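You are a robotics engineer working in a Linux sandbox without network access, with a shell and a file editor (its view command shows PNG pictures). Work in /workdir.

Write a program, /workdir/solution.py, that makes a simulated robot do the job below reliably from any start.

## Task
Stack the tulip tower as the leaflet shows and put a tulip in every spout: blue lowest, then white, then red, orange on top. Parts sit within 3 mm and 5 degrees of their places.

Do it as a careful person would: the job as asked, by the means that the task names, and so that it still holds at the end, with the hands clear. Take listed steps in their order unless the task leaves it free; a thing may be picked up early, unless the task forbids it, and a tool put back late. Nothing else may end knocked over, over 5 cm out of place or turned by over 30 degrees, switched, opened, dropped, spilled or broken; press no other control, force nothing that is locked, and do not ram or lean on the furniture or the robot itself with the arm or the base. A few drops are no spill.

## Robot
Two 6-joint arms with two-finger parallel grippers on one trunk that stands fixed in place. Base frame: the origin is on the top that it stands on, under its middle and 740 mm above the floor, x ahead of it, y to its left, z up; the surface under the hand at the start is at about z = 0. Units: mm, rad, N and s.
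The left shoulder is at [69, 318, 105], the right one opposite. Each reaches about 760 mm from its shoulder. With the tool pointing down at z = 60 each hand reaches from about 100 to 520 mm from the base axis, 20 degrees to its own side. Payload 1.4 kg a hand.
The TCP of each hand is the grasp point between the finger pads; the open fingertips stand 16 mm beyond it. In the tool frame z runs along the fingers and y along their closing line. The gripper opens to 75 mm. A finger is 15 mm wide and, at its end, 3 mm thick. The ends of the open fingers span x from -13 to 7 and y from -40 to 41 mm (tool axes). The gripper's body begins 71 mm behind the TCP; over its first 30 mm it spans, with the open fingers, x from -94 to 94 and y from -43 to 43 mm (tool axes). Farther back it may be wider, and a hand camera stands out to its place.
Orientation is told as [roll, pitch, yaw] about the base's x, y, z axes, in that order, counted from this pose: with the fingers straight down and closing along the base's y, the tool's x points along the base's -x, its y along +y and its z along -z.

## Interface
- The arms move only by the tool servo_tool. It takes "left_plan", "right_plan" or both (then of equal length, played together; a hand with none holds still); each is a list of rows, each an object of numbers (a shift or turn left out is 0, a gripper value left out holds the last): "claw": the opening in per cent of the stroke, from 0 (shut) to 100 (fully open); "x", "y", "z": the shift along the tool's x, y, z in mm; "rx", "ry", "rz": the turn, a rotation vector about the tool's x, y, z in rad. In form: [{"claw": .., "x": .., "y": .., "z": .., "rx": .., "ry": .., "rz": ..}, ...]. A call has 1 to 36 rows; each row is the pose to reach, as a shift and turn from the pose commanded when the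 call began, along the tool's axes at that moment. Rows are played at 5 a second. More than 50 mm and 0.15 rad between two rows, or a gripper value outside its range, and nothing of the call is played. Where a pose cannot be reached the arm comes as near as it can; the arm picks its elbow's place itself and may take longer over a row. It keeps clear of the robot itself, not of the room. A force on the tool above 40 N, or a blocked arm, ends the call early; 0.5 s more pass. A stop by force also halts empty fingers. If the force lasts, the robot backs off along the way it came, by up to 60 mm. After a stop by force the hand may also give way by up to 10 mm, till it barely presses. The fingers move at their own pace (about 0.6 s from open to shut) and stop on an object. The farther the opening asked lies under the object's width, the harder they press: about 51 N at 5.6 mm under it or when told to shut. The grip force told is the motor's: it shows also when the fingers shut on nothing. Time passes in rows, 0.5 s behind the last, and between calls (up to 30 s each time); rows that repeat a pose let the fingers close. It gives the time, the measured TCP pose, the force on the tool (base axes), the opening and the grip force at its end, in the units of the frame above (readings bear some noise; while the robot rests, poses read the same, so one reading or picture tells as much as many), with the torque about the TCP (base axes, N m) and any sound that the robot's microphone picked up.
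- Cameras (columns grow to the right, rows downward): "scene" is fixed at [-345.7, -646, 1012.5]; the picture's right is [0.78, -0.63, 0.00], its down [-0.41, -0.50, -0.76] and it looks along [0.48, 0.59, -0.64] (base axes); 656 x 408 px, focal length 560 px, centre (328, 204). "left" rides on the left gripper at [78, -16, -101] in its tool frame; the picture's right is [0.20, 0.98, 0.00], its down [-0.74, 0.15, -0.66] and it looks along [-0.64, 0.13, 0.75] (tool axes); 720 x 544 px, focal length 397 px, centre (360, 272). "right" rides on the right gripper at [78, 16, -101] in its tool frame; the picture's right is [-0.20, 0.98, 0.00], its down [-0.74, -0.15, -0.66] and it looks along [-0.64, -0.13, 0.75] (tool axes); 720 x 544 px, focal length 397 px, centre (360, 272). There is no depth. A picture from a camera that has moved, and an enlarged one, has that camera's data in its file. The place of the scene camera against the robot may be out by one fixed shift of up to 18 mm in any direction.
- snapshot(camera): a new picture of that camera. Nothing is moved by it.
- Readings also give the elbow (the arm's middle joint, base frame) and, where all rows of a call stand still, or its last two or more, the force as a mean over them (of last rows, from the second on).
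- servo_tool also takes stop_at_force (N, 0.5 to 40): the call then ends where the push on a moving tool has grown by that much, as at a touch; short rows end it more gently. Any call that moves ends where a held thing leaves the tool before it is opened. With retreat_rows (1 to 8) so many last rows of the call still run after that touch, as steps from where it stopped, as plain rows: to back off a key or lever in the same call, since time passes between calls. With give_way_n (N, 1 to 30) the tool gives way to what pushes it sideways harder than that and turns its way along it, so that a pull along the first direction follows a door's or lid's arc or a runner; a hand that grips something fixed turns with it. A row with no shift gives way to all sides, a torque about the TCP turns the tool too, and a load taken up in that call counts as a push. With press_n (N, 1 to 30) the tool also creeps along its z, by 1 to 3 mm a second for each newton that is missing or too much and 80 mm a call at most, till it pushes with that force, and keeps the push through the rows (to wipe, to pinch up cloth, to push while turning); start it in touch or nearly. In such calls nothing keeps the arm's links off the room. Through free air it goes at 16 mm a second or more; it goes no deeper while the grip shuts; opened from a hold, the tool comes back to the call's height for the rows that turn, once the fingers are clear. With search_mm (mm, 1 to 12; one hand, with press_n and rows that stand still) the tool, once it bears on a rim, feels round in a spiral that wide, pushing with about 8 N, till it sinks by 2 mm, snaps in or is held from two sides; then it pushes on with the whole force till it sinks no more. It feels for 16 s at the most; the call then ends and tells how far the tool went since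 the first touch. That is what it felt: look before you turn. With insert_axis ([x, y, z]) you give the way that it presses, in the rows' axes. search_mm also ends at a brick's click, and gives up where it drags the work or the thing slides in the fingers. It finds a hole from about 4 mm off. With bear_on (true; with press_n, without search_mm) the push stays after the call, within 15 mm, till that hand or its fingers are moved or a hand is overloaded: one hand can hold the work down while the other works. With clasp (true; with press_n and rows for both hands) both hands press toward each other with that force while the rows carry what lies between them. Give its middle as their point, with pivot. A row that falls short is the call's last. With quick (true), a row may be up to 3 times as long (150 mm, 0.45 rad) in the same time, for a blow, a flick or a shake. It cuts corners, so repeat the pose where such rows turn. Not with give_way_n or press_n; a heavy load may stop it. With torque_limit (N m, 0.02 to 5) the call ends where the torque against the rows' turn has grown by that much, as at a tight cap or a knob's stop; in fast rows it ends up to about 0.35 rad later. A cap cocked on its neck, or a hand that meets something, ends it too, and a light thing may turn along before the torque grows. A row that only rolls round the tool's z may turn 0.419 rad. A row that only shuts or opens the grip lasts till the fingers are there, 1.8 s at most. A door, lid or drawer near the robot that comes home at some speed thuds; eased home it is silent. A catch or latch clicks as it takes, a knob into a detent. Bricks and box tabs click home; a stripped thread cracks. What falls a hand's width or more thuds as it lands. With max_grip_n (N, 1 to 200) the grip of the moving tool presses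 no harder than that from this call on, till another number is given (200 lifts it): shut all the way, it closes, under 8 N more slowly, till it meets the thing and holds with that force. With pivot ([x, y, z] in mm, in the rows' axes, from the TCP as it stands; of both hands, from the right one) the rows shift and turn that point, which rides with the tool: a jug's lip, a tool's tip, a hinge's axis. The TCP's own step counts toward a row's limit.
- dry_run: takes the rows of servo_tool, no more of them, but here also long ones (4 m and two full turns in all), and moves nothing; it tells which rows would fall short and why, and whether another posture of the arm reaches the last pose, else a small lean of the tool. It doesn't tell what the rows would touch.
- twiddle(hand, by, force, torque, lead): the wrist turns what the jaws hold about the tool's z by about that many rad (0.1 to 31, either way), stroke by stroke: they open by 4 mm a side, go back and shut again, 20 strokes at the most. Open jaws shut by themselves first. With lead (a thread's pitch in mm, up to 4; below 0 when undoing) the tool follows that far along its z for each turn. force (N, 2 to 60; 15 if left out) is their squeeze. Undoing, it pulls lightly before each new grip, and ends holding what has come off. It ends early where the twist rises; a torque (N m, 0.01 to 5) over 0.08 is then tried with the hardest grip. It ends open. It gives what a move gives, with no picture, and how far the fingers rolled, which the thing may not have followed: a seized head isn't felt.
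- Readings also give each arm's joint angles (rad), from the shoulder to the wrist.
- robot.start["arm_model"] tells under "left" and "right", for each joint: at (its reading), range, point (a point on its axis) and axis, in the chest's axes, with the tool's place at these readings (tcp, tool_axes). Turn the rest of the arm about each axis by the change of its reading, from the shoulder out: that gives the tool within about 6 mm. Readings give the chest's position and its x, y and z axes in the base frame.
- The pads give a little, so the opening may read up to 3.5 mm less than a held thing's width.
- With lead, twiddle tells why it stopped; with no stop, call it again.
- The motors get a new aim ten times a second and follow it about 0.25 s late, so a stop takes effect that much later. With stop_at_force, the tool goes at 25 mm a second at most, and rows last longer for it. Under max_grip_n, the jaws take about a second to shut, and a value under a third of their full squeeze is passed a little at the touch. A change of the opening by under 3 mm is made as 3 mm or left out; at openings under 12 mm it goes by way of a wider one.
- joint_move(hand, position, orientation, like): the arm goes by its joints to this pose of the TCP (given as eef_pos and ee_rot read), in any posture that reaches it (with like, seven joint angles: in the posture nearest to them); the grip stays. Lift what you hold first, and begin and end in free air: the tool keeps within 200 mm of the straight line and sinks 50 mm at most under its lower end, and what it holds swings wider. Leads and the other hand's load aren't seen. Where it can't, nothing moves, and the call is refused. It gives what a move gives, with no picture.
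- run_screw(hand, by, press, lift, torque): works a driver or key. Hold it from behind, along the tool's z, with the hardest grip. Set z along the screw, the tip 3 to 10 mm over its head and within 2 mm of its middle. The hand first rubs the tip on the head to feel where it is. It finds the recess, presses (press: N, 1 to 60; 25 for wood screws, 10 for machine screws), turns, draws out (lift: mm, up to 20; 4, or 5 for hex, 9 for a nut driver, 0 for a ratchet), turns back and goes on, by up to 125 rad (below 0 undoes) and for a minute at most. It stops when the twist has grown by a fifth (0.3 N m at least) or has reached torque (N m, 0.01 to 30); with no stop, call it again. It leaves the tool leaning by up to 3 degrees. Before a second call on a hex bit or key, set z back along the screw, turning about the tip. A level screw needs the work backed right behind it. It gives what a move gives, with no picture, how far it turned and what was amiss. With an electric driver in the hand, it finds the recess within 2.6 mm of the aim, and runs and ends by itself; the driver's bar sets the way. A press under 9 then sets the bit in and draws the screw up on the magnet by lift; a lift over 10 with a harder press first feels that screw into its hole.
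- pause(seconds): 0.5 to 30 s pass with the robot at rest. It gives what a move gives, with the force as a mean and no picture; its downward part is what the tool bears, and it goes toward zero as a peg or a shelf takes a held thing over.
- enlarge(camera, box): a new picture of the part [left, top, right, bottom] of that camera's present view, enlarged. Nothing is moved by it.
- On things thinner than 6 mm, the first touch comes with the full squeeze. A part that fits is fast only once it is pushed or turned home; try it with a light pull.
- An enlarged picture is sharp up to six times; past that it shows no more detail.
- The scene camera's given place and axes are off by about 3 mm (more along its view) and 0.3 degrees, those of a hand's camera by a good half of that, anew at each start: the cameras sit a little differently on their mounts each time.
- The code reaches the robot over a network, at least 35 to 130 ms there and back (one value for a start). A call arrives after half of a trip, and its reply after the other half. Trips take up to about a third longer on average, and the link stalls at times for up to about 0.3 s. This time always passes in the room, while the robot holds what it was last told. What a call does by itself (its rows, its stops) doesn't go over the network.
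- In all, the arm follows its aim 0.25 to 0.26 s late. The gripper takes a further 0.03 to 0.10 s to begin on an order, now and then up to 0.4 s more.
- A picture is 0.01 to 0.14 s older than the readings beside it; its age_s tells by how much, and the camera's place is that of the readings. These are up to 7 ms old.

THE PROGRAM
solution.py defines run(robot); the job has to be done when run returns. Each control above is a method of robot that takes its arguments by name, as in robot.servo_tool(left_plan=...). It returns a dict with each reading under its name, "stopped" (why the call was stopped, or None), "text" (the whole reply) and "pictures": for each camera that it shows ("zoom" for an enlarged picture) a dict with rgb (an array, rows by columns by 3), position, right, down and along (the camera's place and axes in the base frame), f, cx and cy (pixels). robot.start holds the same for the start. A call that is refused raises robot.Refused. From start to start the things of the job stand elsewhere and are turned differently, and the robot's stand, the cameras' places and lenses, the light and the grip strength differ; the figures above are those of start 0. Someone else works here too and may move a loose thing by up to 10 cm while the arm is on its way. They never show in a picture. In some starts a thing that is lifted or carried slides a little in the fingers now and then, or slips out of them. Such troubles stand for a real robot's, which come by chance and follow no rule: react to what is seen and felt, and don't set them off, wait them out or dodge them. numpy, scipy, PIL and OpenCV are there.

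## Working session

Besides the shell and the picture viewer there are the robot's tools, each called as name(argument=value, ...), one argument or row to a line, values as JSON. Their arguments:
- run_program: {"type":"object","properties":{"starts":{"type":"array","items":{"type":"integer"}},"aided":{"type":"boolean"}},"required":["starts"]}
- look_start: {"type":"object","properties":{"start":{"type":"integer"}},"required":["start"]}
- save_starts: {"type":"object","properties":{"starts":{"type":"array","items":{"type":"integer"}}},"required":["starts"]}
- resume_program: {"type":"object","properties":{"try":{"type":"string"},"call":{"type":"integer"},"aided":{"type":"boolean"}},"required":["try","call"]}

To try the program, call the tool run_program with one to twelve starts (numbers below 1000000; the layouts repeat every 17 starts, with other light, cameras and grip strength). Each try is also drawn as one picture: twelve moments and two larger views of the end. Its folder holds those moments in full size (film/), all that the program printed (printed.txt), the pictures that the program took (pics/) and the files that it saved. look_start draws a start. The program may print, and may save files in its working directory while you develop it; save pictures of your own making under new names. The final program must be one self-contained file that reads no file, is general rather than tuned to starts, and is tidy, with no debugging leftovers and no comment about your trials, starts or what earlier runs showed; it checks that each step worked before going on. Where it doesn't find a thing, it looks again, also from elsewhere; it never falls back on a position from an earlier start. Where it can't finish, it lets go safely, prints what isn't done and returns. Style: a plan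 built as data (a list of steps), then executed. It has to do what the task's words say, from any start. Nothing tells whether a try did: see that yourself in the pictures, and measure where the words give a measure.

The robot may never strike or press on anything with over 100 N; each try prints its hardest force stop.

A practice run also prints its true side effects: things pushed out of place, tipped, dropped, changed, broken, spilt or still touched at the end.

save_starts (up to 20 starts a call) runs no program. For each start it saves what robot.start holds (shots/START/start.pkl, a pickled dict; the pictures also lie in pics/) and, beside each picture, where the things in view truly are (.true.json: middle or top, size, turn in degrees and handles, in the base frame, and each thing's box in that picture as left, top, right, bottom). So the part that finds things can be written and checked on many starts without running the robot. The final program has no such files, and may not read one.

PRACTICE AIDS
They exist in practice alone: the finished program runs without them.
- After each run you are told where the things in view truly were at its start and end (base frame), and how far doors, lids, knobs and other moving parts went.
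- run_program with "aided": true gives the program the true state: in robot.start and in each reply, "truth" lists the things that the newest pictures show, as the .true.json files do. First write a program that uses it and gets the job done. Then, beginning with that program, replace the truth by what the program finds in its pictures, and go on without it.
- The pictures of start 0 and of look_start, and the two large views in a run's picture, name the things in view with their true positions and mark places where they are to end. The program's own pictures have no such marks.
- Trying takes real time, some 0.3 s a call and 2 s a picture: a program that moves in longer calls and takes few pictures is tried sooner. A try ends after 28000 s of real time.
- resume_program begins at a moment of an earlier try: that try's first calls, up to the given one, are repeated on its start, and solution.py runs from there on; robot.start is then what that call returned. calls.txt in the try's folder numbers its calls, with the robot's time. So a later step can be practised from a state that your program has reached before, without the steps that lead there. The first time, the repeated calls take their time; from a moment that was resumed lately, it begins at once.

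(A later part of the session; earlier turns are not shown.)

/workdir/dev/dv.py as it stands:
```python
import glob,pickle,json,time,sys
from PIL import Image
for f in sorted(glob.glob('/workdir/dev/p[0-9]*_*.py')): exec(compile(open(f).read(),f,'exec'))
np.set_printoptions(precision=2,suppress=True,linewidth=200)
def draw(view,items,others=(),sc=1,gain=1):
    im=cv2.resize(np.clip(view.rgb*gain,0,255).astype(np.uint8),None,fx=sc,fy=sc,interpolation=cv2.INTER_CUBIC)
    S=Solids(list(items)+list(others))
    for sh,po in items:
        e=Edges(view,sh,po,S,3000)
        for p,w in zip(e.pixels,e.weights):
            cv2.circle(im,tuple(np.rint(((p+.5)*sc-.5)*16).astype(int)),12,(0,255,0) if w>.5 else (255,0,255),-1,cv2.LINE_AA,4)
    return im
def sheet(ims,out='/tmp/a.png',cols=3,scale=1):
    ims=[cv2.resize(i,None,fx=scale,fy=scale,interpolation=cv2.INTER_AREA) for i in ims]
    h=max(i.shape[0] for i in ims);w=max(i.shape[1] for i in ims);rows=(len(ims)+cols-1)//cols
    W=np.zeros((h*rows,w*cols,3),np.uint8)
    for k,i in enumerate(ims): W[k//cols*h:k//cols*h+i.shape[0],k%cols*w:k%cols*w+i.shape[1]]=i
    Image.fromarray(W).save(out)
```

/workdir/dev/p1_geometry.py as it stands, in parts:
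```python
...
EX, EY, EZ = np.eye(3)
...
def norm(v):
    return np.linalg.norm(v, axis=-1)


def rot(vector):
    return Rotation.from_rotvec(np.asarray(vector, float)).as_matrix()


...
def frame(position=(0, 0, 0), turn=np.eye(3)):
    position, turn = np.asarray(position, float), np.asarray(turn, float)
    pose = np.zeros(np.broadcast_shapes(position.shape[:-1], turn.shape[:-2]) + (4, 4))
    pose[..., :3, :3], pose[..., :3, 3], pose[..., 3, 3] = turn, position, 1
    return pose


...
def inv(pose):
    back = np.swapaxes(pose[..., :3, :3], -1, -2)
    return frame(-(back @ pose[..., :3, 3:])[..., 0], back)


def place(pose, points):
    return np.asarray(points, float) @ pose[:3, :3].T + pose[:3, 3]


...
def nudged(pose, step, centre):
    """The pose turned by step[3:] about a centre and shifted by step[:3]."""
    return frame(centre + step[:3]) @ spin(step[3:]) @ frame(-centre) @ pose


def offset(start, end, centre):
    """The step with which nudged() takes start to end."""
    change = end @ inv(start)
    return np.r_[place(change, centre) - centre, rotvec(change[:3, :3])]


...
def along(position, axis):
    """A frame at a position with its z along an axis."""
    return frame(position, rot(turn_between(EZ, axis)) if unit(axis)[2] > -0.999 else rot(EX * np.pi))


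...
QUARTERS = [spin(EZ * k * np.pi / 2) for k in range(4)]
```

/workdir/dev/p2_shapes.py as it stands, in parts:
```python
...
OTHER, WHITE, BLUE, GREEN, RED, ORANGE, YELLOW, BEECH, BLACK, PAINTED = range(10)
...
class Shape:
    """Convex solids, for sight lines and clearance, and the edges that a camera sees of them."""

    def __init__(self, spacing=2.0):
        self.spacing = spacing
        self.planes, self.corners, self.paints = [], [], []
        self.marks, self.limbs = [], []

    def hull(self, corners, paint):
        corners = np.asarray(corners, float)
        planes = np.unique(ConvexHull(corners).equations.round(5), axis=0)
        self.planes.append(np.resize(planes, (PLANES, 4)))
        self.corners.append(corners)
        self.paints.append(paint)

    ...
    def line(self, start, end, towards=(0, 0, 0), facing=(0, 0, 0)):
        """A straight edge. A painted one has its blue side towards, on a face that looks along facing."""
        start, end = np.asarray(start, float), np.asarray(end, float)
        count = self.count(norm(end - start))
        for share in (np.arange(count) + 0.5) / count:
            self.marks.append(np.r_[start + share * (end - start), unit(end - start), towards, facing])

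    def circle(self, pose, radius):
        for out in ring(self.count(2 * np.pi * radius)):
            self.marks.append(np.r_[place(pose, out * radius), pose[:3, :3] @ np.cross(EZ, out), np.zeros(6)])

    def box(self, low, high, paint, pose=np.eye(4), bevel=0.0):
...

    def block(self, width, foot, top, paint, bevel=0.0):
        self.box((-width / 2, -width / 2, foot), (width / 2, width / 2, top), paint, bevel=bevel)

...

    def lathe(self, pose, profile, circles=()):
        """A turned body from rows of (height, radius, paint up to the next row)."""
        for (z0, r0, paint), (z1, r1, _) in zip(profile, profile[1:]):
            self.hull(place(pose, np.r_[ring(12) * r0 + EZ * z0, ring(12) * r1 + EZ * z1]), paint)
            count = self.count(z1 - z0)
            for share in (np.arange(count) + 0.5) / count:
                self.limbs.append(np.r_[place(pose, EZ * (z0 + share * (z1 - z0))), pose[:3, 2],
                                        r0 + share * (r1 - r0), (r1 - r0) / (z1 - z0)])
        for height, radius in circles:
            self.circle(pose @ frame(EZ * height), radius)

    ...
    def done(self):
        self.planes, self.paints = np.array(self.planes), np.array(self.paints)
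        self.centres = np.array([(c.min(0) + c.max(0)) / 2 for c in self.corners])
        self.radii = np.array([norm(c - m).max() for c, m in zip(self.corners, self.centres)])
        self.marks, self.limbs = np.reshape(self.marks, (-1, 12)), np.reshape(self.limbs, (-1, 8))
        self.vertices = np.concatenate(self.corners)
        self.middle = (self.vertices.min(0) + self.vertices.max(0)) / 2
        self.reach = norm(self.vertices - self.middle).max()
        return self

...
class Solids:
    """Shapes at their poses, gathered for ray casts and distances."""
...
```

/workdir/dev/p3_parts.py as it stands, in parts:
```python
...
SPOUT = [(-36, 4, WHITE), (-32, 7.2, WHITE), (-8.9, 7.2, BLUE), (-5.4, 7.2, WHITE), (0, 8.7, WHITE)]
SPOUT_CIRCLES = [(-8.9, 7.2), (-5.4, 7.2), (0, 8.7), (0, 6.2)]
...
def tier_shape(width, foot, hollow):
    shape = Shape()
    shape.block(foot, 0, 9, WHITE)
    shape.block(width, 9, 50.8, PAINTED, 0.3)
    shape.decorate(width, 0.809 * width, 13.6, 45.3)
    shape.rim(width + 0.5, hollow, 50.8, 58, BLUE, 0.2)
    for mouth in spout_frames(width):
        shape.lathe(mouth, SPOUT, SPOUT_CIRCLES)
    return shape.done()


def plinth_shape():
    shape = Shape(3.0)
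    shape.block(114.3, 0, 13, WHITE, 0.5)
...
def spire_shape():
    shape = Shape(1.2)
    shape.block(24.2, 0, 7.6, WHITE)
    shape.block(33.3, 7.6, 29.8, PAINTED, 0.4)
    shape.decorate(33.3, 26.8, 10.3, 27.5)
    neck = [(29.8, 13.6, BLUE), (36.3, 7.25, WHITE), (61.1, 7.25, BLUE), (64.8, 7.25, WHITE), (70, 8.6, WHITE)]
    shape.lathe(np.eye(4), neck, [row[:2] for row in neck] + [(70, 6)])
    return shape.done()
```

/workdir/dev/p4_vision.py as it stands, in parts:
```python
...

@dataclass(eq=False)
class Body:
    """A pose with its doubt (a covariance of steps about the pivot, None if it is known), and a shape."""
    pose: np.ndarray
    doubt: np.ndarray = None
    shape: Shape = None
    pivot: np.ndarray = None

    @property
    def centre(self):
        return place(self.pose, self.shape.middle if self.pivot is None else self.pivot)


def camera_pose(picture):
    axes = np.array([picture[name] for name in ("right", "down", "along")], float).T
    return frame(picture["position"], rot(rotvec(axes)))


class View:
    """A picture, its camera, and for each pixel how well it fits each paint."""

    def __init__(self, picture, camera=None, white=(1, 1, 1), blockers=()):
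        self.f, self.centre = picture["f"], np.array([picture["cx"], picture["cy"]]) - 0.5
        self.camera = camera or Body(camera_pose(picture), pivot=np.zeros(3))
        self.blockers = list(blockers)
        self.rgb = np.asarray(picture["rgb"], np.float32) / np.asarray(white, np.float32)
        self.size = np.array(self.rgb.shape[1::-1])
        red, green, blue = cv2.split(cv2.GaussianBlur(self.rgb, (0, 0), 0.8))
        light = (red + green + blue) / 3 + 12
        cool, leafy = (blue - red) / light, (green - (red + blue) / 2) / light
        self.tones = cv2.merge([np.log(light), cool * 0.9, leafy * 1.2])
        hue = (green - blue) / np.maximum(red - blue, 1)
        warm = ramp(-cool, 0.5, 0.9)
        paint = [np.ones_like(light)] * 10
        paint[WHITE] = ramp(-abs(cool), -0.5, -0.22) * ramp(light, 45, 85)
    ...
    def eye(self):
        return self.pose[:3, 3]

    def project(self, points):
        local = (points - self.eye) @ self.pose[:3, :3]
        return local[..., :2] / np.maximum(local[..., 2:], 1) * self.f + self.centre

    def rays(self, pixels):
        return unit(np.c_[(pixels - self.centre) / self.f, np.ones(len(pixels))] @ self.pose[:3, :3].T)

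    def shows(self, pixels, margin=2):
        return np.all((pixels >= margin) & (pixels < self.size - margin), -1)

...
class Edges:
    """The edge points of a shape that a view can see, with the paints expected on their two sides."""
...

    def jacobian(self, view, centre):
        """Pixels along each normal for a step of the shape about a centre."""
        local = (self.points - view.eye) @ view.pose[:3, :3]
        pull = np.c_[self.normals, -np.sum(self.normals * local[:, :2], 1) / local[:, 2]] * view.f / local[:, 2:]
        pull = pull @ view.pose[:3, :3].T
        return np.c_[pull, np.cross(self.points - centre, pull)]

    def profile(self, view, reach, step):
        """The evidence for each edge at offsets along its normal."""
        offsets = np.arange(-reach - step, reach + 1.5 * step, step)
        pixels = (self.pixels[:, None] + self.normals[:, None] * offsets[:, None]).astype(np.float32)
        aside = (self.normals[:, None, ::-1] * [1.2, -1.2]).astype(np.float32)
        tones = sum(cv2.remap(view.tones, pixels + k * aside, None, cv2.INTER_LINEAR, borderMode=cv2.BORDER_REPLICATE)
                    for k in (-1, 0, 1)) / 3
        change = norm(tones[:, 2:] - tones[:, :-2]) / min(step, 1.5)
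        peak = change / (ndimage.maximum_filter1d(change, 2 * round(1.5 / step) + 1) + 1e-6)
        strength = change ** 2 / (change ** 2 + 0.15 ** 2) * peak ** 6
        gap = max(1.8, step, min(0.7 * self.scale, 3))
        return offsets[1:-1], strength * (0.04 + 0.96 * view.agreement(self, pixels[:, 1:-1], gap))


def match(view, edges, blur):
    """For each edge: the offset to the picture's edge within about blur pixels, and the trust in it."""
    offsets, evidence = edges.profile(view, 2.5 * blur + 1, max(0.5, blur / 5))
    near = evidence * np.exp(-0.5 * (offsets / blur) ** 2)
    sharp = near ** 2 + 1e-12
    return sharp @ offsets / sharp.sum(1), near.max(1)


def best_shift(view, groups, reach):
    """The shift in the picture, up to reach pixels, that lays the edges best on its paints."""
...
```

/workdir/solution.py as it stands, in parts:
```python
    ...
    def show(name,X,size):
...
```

View /tmp/a.png

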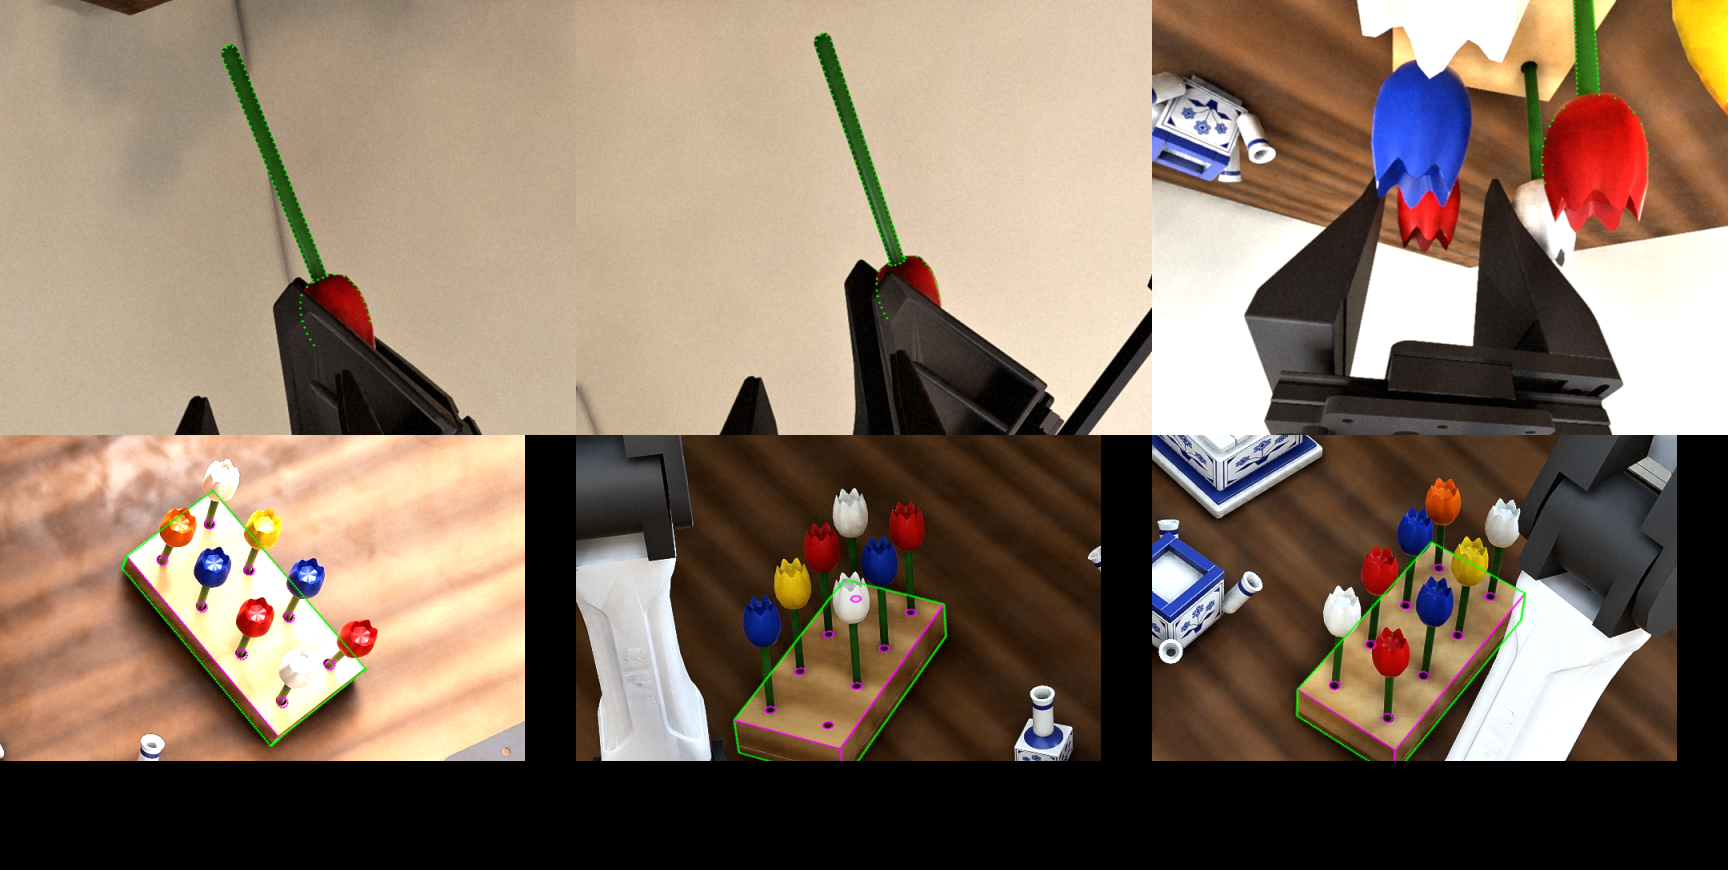

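```bash
cd /workdir/dev; python3 - <<'E'
s=open('p2_shapes.py').read()
s=s.replace('''        self.marks, self.limbs = [], []
''','''        self.marks, self.limbs, self.beads = [], [], []
''').replace('''    """Convex solids, for sight lines and clearance, and the edges that a camera sees of them."""''','''    """Convex solids for sight lines and clearance, their visible edges, and beads (spheres) that fill them."""''')
s=s.replace('''    def block(self,''','''    def string(self, start, end, radius, step=None):
        count = int(np.ceil(norm(np.subtract(end, start)) / (step or max(1.3 * radius, 6)))) + 1
        self.beads += [np.r_[point, radius] for point in np.linspace(start, end, count)]

    def foot(self, width, height):
        """A square plug with a chamfered end."""
        low, high = (width / 2 - 1.6) * np.array([1, 1, 0]), width / 2 * np.array([1, 1, 0])
        self.hull([place(quarter, p) for quarter in QUARTERS for p in (low, high + 1.7 * EZ, high + height * EZ)], WHITE)
        for quarter, turned in zip(QUARTERS, QUARTERS[1:] + QUARTERS[:1]):
            for corner in (low, high + 1.7 * EZ):
                self.line(place(quarter, corner), place(turned, corner))
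            self.line(place(quarter, high + 1.7 * EZ), place(quarter, high + height * EZ))

    def block(self,''')
s=s.replace('''    def lathe(self, pose, profile, circles=()):''','''    def lathe(self, pose, profile, circles=(), outlined=True):''').replace('''            count = self.count(z1 - z0)
''','''            count = self.count(z1 - z0) if outlined else 0
''').replace("for share in (np.arange(count) + 0.5) / count:\n                self.limbs","for share in (np.arange(count) + 0.5) / max(count, 1):\n                self.limbs")
s=s.replace('''        self.vertices = np''','''        self.beads = np.reshape(self.beads, (-1, 4))
        self.vertices = np''')
open('p2_shapes.py','w').write(s)

s=open('p3_parts.py').read()
s=s.replace("    shape.block(foot, 0, 9, WHITE)\n","    shape.foot(foot, 9)\n").replace("    shape.block(24.2, 0, 7.6, WHITE)\n","    shape.foot(25.8, 7.6)\n")
s=s.replace('''        shape.lathe(mouth, SPOUT, SPOUT_CIRCLES)
''','''        shape.lathe(mouth, SPOUT, SPOUT_CIRCLES)
        shape.string(place(mouth, -29 * EZ), place(mouth, -5 * EZ), 9)
    for quarter in QUARTERS:
        shape.string(place(quarter, (width / 2 - 11, width / 2 - 11, 12)),
                     place(quarter, (width / 2 - 11, width / 2 - 11, 48)), 14)
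''').replace('''[(70, 6)])
''','''[(70, 6)])
    shape.string(40 * EZ, 64 * EZ, 9)
    shape.string(17 * EZ, 17 * EZ, 22)
''')
s+='''

TULIP_HEAD = [(83, 3.5), (84.5, 7.5), (87, 9.5), (91, 11.2), (96, 12), (101, 11.9), (107, 11)]
TULIP_MIDDLE, TULIP_TOP = 98, 115
RACK_HOLES = [np.array([x, y, 8.5]) for x in (-23, 23) for y in (-69, -23, 23, 69)]
RACK_DEPTH = 23.5


def add_tulip(shape, pose, paint, outlined=True):
    shape.lathe(pose, [(0, 1.4, GREEN), (1.6, 2.7, GREEN), (83, 2.7, GREEN)], [(0, 1.2)])
    shape.lathe(pose, [(*row, paint) for row in TULIP_HEAD], outlined=outlined)
    shape.lathe(pose, [(107, 11, BLACK), (TULIP_TOP, 9.5, BLACK)], outlined=False)


def tulip_shape(paint):
    shape = Shape(1.5)
    add_tulip(shape, np.eye(4), paint)
    shape.string(3 * EZ, 80 * EZ, 3.5, 7)
    shape.string(94 * EZ, 105 * EZ, 12)
    return shape.done()


def rack_shape(filled=False):
    """The holder alone, or with tulips of no known colour in all its holes."""
    shape = Shape(3.0)
    shape.box((-42.4, -88.3, 0), (42.4, 88.3, 32), BEECH, bevel=0.3)
    for hole in RACK_HOLES:
        shape.circle(frame(hole + RACK_DEPTH * EZ), 3.6)
        if filled:
            add_tulip(shape, frame(hole), BLACK, False)
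    return shape.done()
'''
open('p3_parts.py','w').write(s)

s=open('p4_vision.py').read()
a=s.index('@dataclass(eq=False)');b=s.index('def camera_pose')
s=s[:a]+'''@dataclass(eq=False)
class Body:
    """A pose on a parent. Its doubt is a covariance of steps about the pivot, in the parent's axes."""
    local: np.ndarray
    doubt: np.ndarray = None
    shape: Shape = None
    pivot: np.ndarray = None
    parent: "Body" = None

    @property
    def pose(self):
        return self.local if self.parent is None else self.parent.pose @ self.local

    @property
    def anchor(self):
        return place(self.local, self.shape.middle if self.pivot is None else self.pivot)

    @property
    def centre(self):
        return place(self.pose, self.shape.middle)

    def chain(self):
        """Itself and its parents, as far as they are in doubt."""
        return ([] if self.doubt is None else [self]) + (self.parent.chain() if self.parent else [])

    def lever(self, points):
        """The shift of each point for a step of this body."""
        base = np.eye(4) if self.parent is None else self.parent.pose
        arms = place(inv(base), points) - self.anchor
        turns = np.cross(np.eye(3), arms[:, None]).transpose(0, 2, 1)
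        return base[:3, :3] @ np.concatenate([np.broadcast_to(np.eye(3), turns.shape), turns], 2)


'''+s[b:]
a=s.index('    def jacobian(');b=s.index('    def profile(')
s=s[:a]+'''    def pull(self, view):
        """Pixels along each normal for a shift of its point."""
        local = (self.points - view.eye) @ view.pose[:3, :3]
        pull = np.c_[self.normals, -np.sum(self.normals * local[:, :2], 1) / local[:, 2]] * view.f / local[:, 2:]
        return pull @ view.pose[:3, :3].T

'''+s[b:]
a=s.index('@dataclass\nclass Support')
s=s[:a]+'''class Fit:
    """Moves the doubtful bodies and cameras till the shapes lie on the pictures' edges.

    Sightings are pairs of a view and the bodies to look for in it. With search (mm), each view is first
    searched that far.
    """

    def __init__(self, sightings, blurs=(6, 4, 3, 2, 1.5, 1.5), search=0.0):
        free = dict.fromkeys(link for view, bodies in sightings for body in (view.camera, *bodies)
                             for link in body.chain())
        self.slots = {body: slice(6 * k, 6 * k + 6) for k, body in enumerate(free)}
        self.before = {body: (body.local, body.doubt) for body in free}
        self.found = {}
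        for blur in ([None] if search else []) + list(blurs):
            normal, pull = np.zeros((6 * len(free),) * 2), np.zeros(6 * len(free))
            for body, slot in self.slots.items():
                normal[slot, slot] = np.linalg.inv(body.doubt)
                pull[slot] = normal[slot, slot] @ offset(body.local, self.before[body][0], body.anchor)
            for view, bodies in sightings:
                for rows, gaps, weights in self.measure(view, bodies, blur, search):
                    normal += rows.T @ (rows * weights[:, None])
                    pull += rows.T @ (weights * gaps)
            self.doubt = np.linalg.inv(normal)
            for body, slot in self.slots.items():
                body.local = nudged(body.local, self.doubt[slot] @ pull, body.anchor)
        for body, slot in self.slots.items():
            body.doubt = self.doubt[slot, slot]

    def measure(self, view, bodies, blur, search):
        solids = Solids([(body.shape, body.pose) for body in bodies] + view.blockers)
        most = (360 if len(bodies) < 3 else 180) // (1 if blur else 2)
        groups = {body: Edges(view, body.shape, body.pose, solids, most) for body in bodies}
        self.found.update({(view, body): (0, 0) for body in bodies})
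        groups = {body: edges for body, edges in groups.items() if len(edges.points)}
        if groups and not blur:
            shift = best_shift(view, groups.values(), search * max(edges.scale for edges in groups.values()))
        for body, edges in groups.items():
            gaps, trust = match(view, edges, blur) if blur else (edges.normals @ shift, 1.0)
            expected = edges.weights * view.shows(edges.pixels)
            self.found[view, body] = expected.sum(), np.sum(expected * trust)
            rows = (edges.pull(view)[:, None] @ self.relative(body, view.camera, edges.points))[:, 0]
            yield rows, gaps, expected * trust / (2 + (0.5 * edges.scale) ** 2 + ((blur or 6) - 1.5) ** 2)

    def relative(self, body, other, points):
        """The shift of points of one body against another, for steps of all that is fitted."""
        rows = np.zeros((len(points), 3, 6 * len(self.slots)))
        for owner, sign in ((body, 1), (other, -1)):
            for link in owner.chain():
                if link in self.slots:
                    rows[..., self.slots[link]] += sign * link.lever(points)
        return rows

    def doubt_between(self, body, other, point):
        rows = self.relative(body, other, point[None])[0]
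        return rows @ self.doubt @ rows.T

    def expected(self, body=None, view=None):
        """How many edges should show, of one body or in one view if given."""
        return sum(n for (v, b), (n, _) in self.found.items() if body in (None, b) and view in (None, v))

    def share(self, body=None, view=None):
        """The share of those edges that do show."""
        seen = sum(n for (v, b), (_, n) in self.found.items() if body in (None, b) and view in (None, v))
        return seen / (self.expected(body, view) + 5)

    def undo(self):
        for body, (local, doubt) in self.before.items():
            body.local, body.doubt = local, doubt
'''
open('p4_vision.py','w').write(s)
E
cat > p5_kinematics.py <<'E'


# ---------------------------------------------------------------- the arms' build

SIDES = {"left": 1, "right": -1}
JOINTS = [0, 1, 3, 4, 5, 6]
SHOULDER = np.array([60, 300, 105.0])
UPPER_ARM, FOREARM, WRIST = 264.0, np.array([245, 0, 60.0]), 74.0
LINK_STEPS = np.array([(0, 0, 0), (20, 0, 0), (0, 0, UPPER_ARM), FOREARM, (WRIST, 0, 0), (0, 0, 0)])
LINK_AXES = [2, 1, 1, 1, 2, 0]
TOOL = frame((166.3, 0, -44), rot(EY * np.pi / 2))
JOINT_ZERO = np.array([0, 0, np.pi / 2, 0, np.pi / 2, 0])
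OPEN_GAP = 75.0


def joint_signs(side):
    """From the joint readings to angles about the links' own axes."""
    return np.array([-side, 1, 1, 1, side, -side])


def link_frames(side, angles):
    """For rows of six angles: the frames of the six links, and that of the tool."""
    angles = np.atleast_2d(angles)
    pose, frames = frame(SHOULDER * [1, side, 1]), []
    for k, axis in enumerate(LINK_AXES):
        i, j = (axis + 1) % 3, (axis + 2) % 3
        step = np.tile(frame(LINK_STEPS[k]), (len(angles), 1, 1))
        step[:, i, i] = step[:, j, j] = np.cos(angles[:, k])
        step[:, j, i], step[:, i, j] = np.sin(angles[:, k]), -np.sin(angles[:, k])
        pose = pose @ step
        frames.append(pose)
    return np.stack(frames + [pose @ TOOL], 1)


def link_angles(side, poses):
    """The elbow-up angles for rows of tool poses; NaN where out of reach."""
    wrist = np.reshape(poses, (-1, 4, 4)) @ inv(TOOL)
    x, y, z = (wrist[:, :3, 3] - SHOULDER * [1, side, 1]).T
    swing = np.arctan2(y, x)
    turn = rot(-swing[:, None] * EZ) @ wrist[:, :3, :3]
    pitch, yaw = np.arctan2(-turn[:, 2, 0], turn[:, 0, 0]), np.arcsin(np.clip(turn[:, 1, 0], -1, 1))
    roll = np.arctan2(-turn[:, 1, 2], turn[:, 1, 1])
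    out, up = np.hypot(x, y) - LINK_STEPS[1, 0] - WRIST * np.cos(pitch), z + WRIST * np.sin(pitch)
    length = norm(FOREARM)
    cos = (out ** 2 + up ** 2 - UPPER_ARM ** 2 - length ** 2) / (2 * UPPER_ARM * length)
    bend = np.arccos(np.where(abs(cos) <= 1, cos, np.nan))
    shoulder = np.arctan2(out, up) - np.arctan2(length * np.sin(bend), UPPER_ARM + length * np.cos(bend))
    elbow = bend + np.arctan2(FOREARM[2], FOREARM[0]) - np.pi / 2
    return np.stack([swing, shoulder, elbow, pitch - shoulder - elbow, yaw, roll], 1)


def joint_torques(frames, weights):
    """The torque (N m) about each joint of weights given as (link, point, newtons)."""
    torques = np.zeros((len(frames), 6))
    for link, point, newtons in weights:
        where = frames[:, link, :3] @ np.r_[point, 1]
        for k, axis in enumerate(LINK_AXES[:link + 1]):
            moment = np.cross(where - frames[:, k, :3, 3], -newtons * EZ)
            torques[:, k] += np.sum(moment * frames[:, k, :3, axis], 1) / 1000
    return torques


ARM_WEIGHTS = [(1, (0, 0, 150), 12), (2, (125, 0, 55), 9), (3, (60, 0, 20), 4), (6, (-35, 0, -120), 11)]


def plain_shape(boxes=(), rods=()):
    """A dark shape from boxes (low, high) and rods (start, end, radius); the rods are its beads."""
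    shape = Shape()
    for low, high in boxes:
        shape.box(low, high, BLACK, bevel=None)
    for start, end, radius in rods:
        length = norm(np.subtract(end, start))
        shape.lathe(along(start, np.subtract(end, start)), [(-0.5 * radius, radius, BLACK),
                                                            (length + 0.5 * radius, radius, BLACK)], outlined=False)
        shape.string(start, end, radius * 1.08)
    return shape


def finger_shape():
    """One finger, its pad at y = 0 and its back toward +y."""
    shape = Shape()
    rows = [(16, -4, 2.5), (-17, -35, 7), (-36, -53, 14.5), (-52, -80, 21), (-56, -94, 21), (-68, -94, 21)]
    for pair in zip(rows, rows[1:]):
        shape.hull([(x, y, z) for z, back, thick in pair for x in (back, 7) for y in (0, thick)], BLACK)
    heights, backs, thicks = np.array(rows[::-1]).T
    for z in (14, 7, -1, -10, -20, -32, -45, -58):
        back, radius = np.interp(z, heights, backs), np.interp(z, heights, thicks) / 2
        shape.string((back + radius, radius, z), (7 - radius, radius, z), radius, max(2.2 * radius, 8))
    return shape.done()


def hand_shape(side):
    camera = np.array([88, -17 * side, -110])
    shape = plain_shape([((-94, -40, -88), (8, 40, -66)), (camera - (13, 13, 14), camera + (13, 13, 14))],
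                        [((-43, 0, -104), (-43, 0, -175), 29), ((-18, -4 * side, -122), (72, -14 * side, -114), 5)])
    for y in (-28, -9, 9, 28):
        shape.string((-82, y, -77), (-4, y, -77), 14, 20)
    shape.string((-80, 0, -98), (-80, 0, -98), 18)
    shape.string(camera, camera, 17)
    return shape.done()


FINGER, MIRRORED = finger_shape(), np.diag([1.0, -1, 1, 1])
HANDS = {side: hand_shape(side) for side in SIDES.values()}
LINKS = {1: plain_shape(rods=[((0, 0, 70), (0, 0, 190), 36), ((0, -22, 264), (0, 22, 264), 38)]).done(),
         2: plain_shape(rods=[((20, 0, 45), (225, 0, 60), 35)]).done(),
         3: plain_shape(rods=[((0, 0, 0), (45, 0, 10), 36), ((74, 0, 35), (74, 0, 72), 31)]).done()}
PEDESTAL = plain_shape([((-45, -48, -105), (55, 48, 40)), ((-42, -100, -105), (36, 100, -101))]).done()
MAST = plain_shape(rods=[((0, 0, 0), (0, 0, 35), 50), ((0, 0, 60), (-230, 0, 560), 30)]).done()


def arm_shapes(side, frames, gap):
    """The arm's shapes at their poses, for one row of link frames."""
    tool = frames[6]
    return ([(shape, frames[link]) for link, shape in LINKS.items()] + [(HANDS[side], tool)]
            + [(FINGER, tool @ frame(EY * gap / 2)), (FINGER, tool @ MIRRORED @ frame(EY * gap / 2))])
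E
python3 - <<'E'
s=open('p1_geometry.py').read()
open('p1_geometry.py','w').write(s)
s=open('dv.py').read()
s+='''
def wire(view,items,im=None,gain=1):
    im=np.clip(255*(view.rgb/255)**gain,0,255).astype(np.uint8).copy() if im is None else im
    for sh,po in items:
        for c in sh.corners:
            P=place(po,c)
            if ((P-view.eye)@view.pose[:3,2]).min()<5: continue
            cv2.polylines(im,[cv2.convexHull(np.rint(view.project(P)).astype(np.int32))],True,(0,255,0),1)
    return im
'''
open('dv.py','w').write(s)
E
cat > g4.py <<'E'
from dv import *
import kin0
def tri(obs):
    A=np.zeros((3,3));b=np.zeros(3)
    for s,u in obs:
        v=View(pickle.load(open(f'../shots/{s}/start.pkl','rb'))['pictures']['scene']);d=v.rays(np.array([u],float))[0];P=np.eye(3)-np.outer(d,d);A+=P;b+=P@v.eye
    return np.linalg.solve(A,b)
print('base',tri([(0,(263,347)),(1,(439,314)),(3,(244,333)),(8,(390,316)),(12,(438,226))]))
print('knee',tri([(0,(135,182)),(3,(108,222)),(12,(572,95))]))
ims=[]
for s in (0,1,3,8,12,15):
    d=pickle.load(open(f'../shots/{s}/start.pkl','rb'));v=View(d['pictures']['scene']);it=[(MAST,np.eye(4))]
    for h,sd in SIDES.items():
        a=(np.array(d[h+'_joint angles'])[JOINTS]-JOINT_ZERO)*joint_signs(sd);F=link_frames(sd,a)[0]
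        assert abs(F[6]-kin0.pose(d,h)).max()<1 and abs(link_angles(sd,F[6])-a).max()<1e-6
        it+=arm_shapes(sd,F,75)+[(PEDESTAL,frame(SHOULDER*[1,sd,1]))]
    ims.append(wire(v,it,gain=.7))
sheet(ims,cols=3)
E
python3 g4.py
```

```text
base [ 3.62  -1.057  5.648]
knee [-162.328   -0.927  533.775]
```

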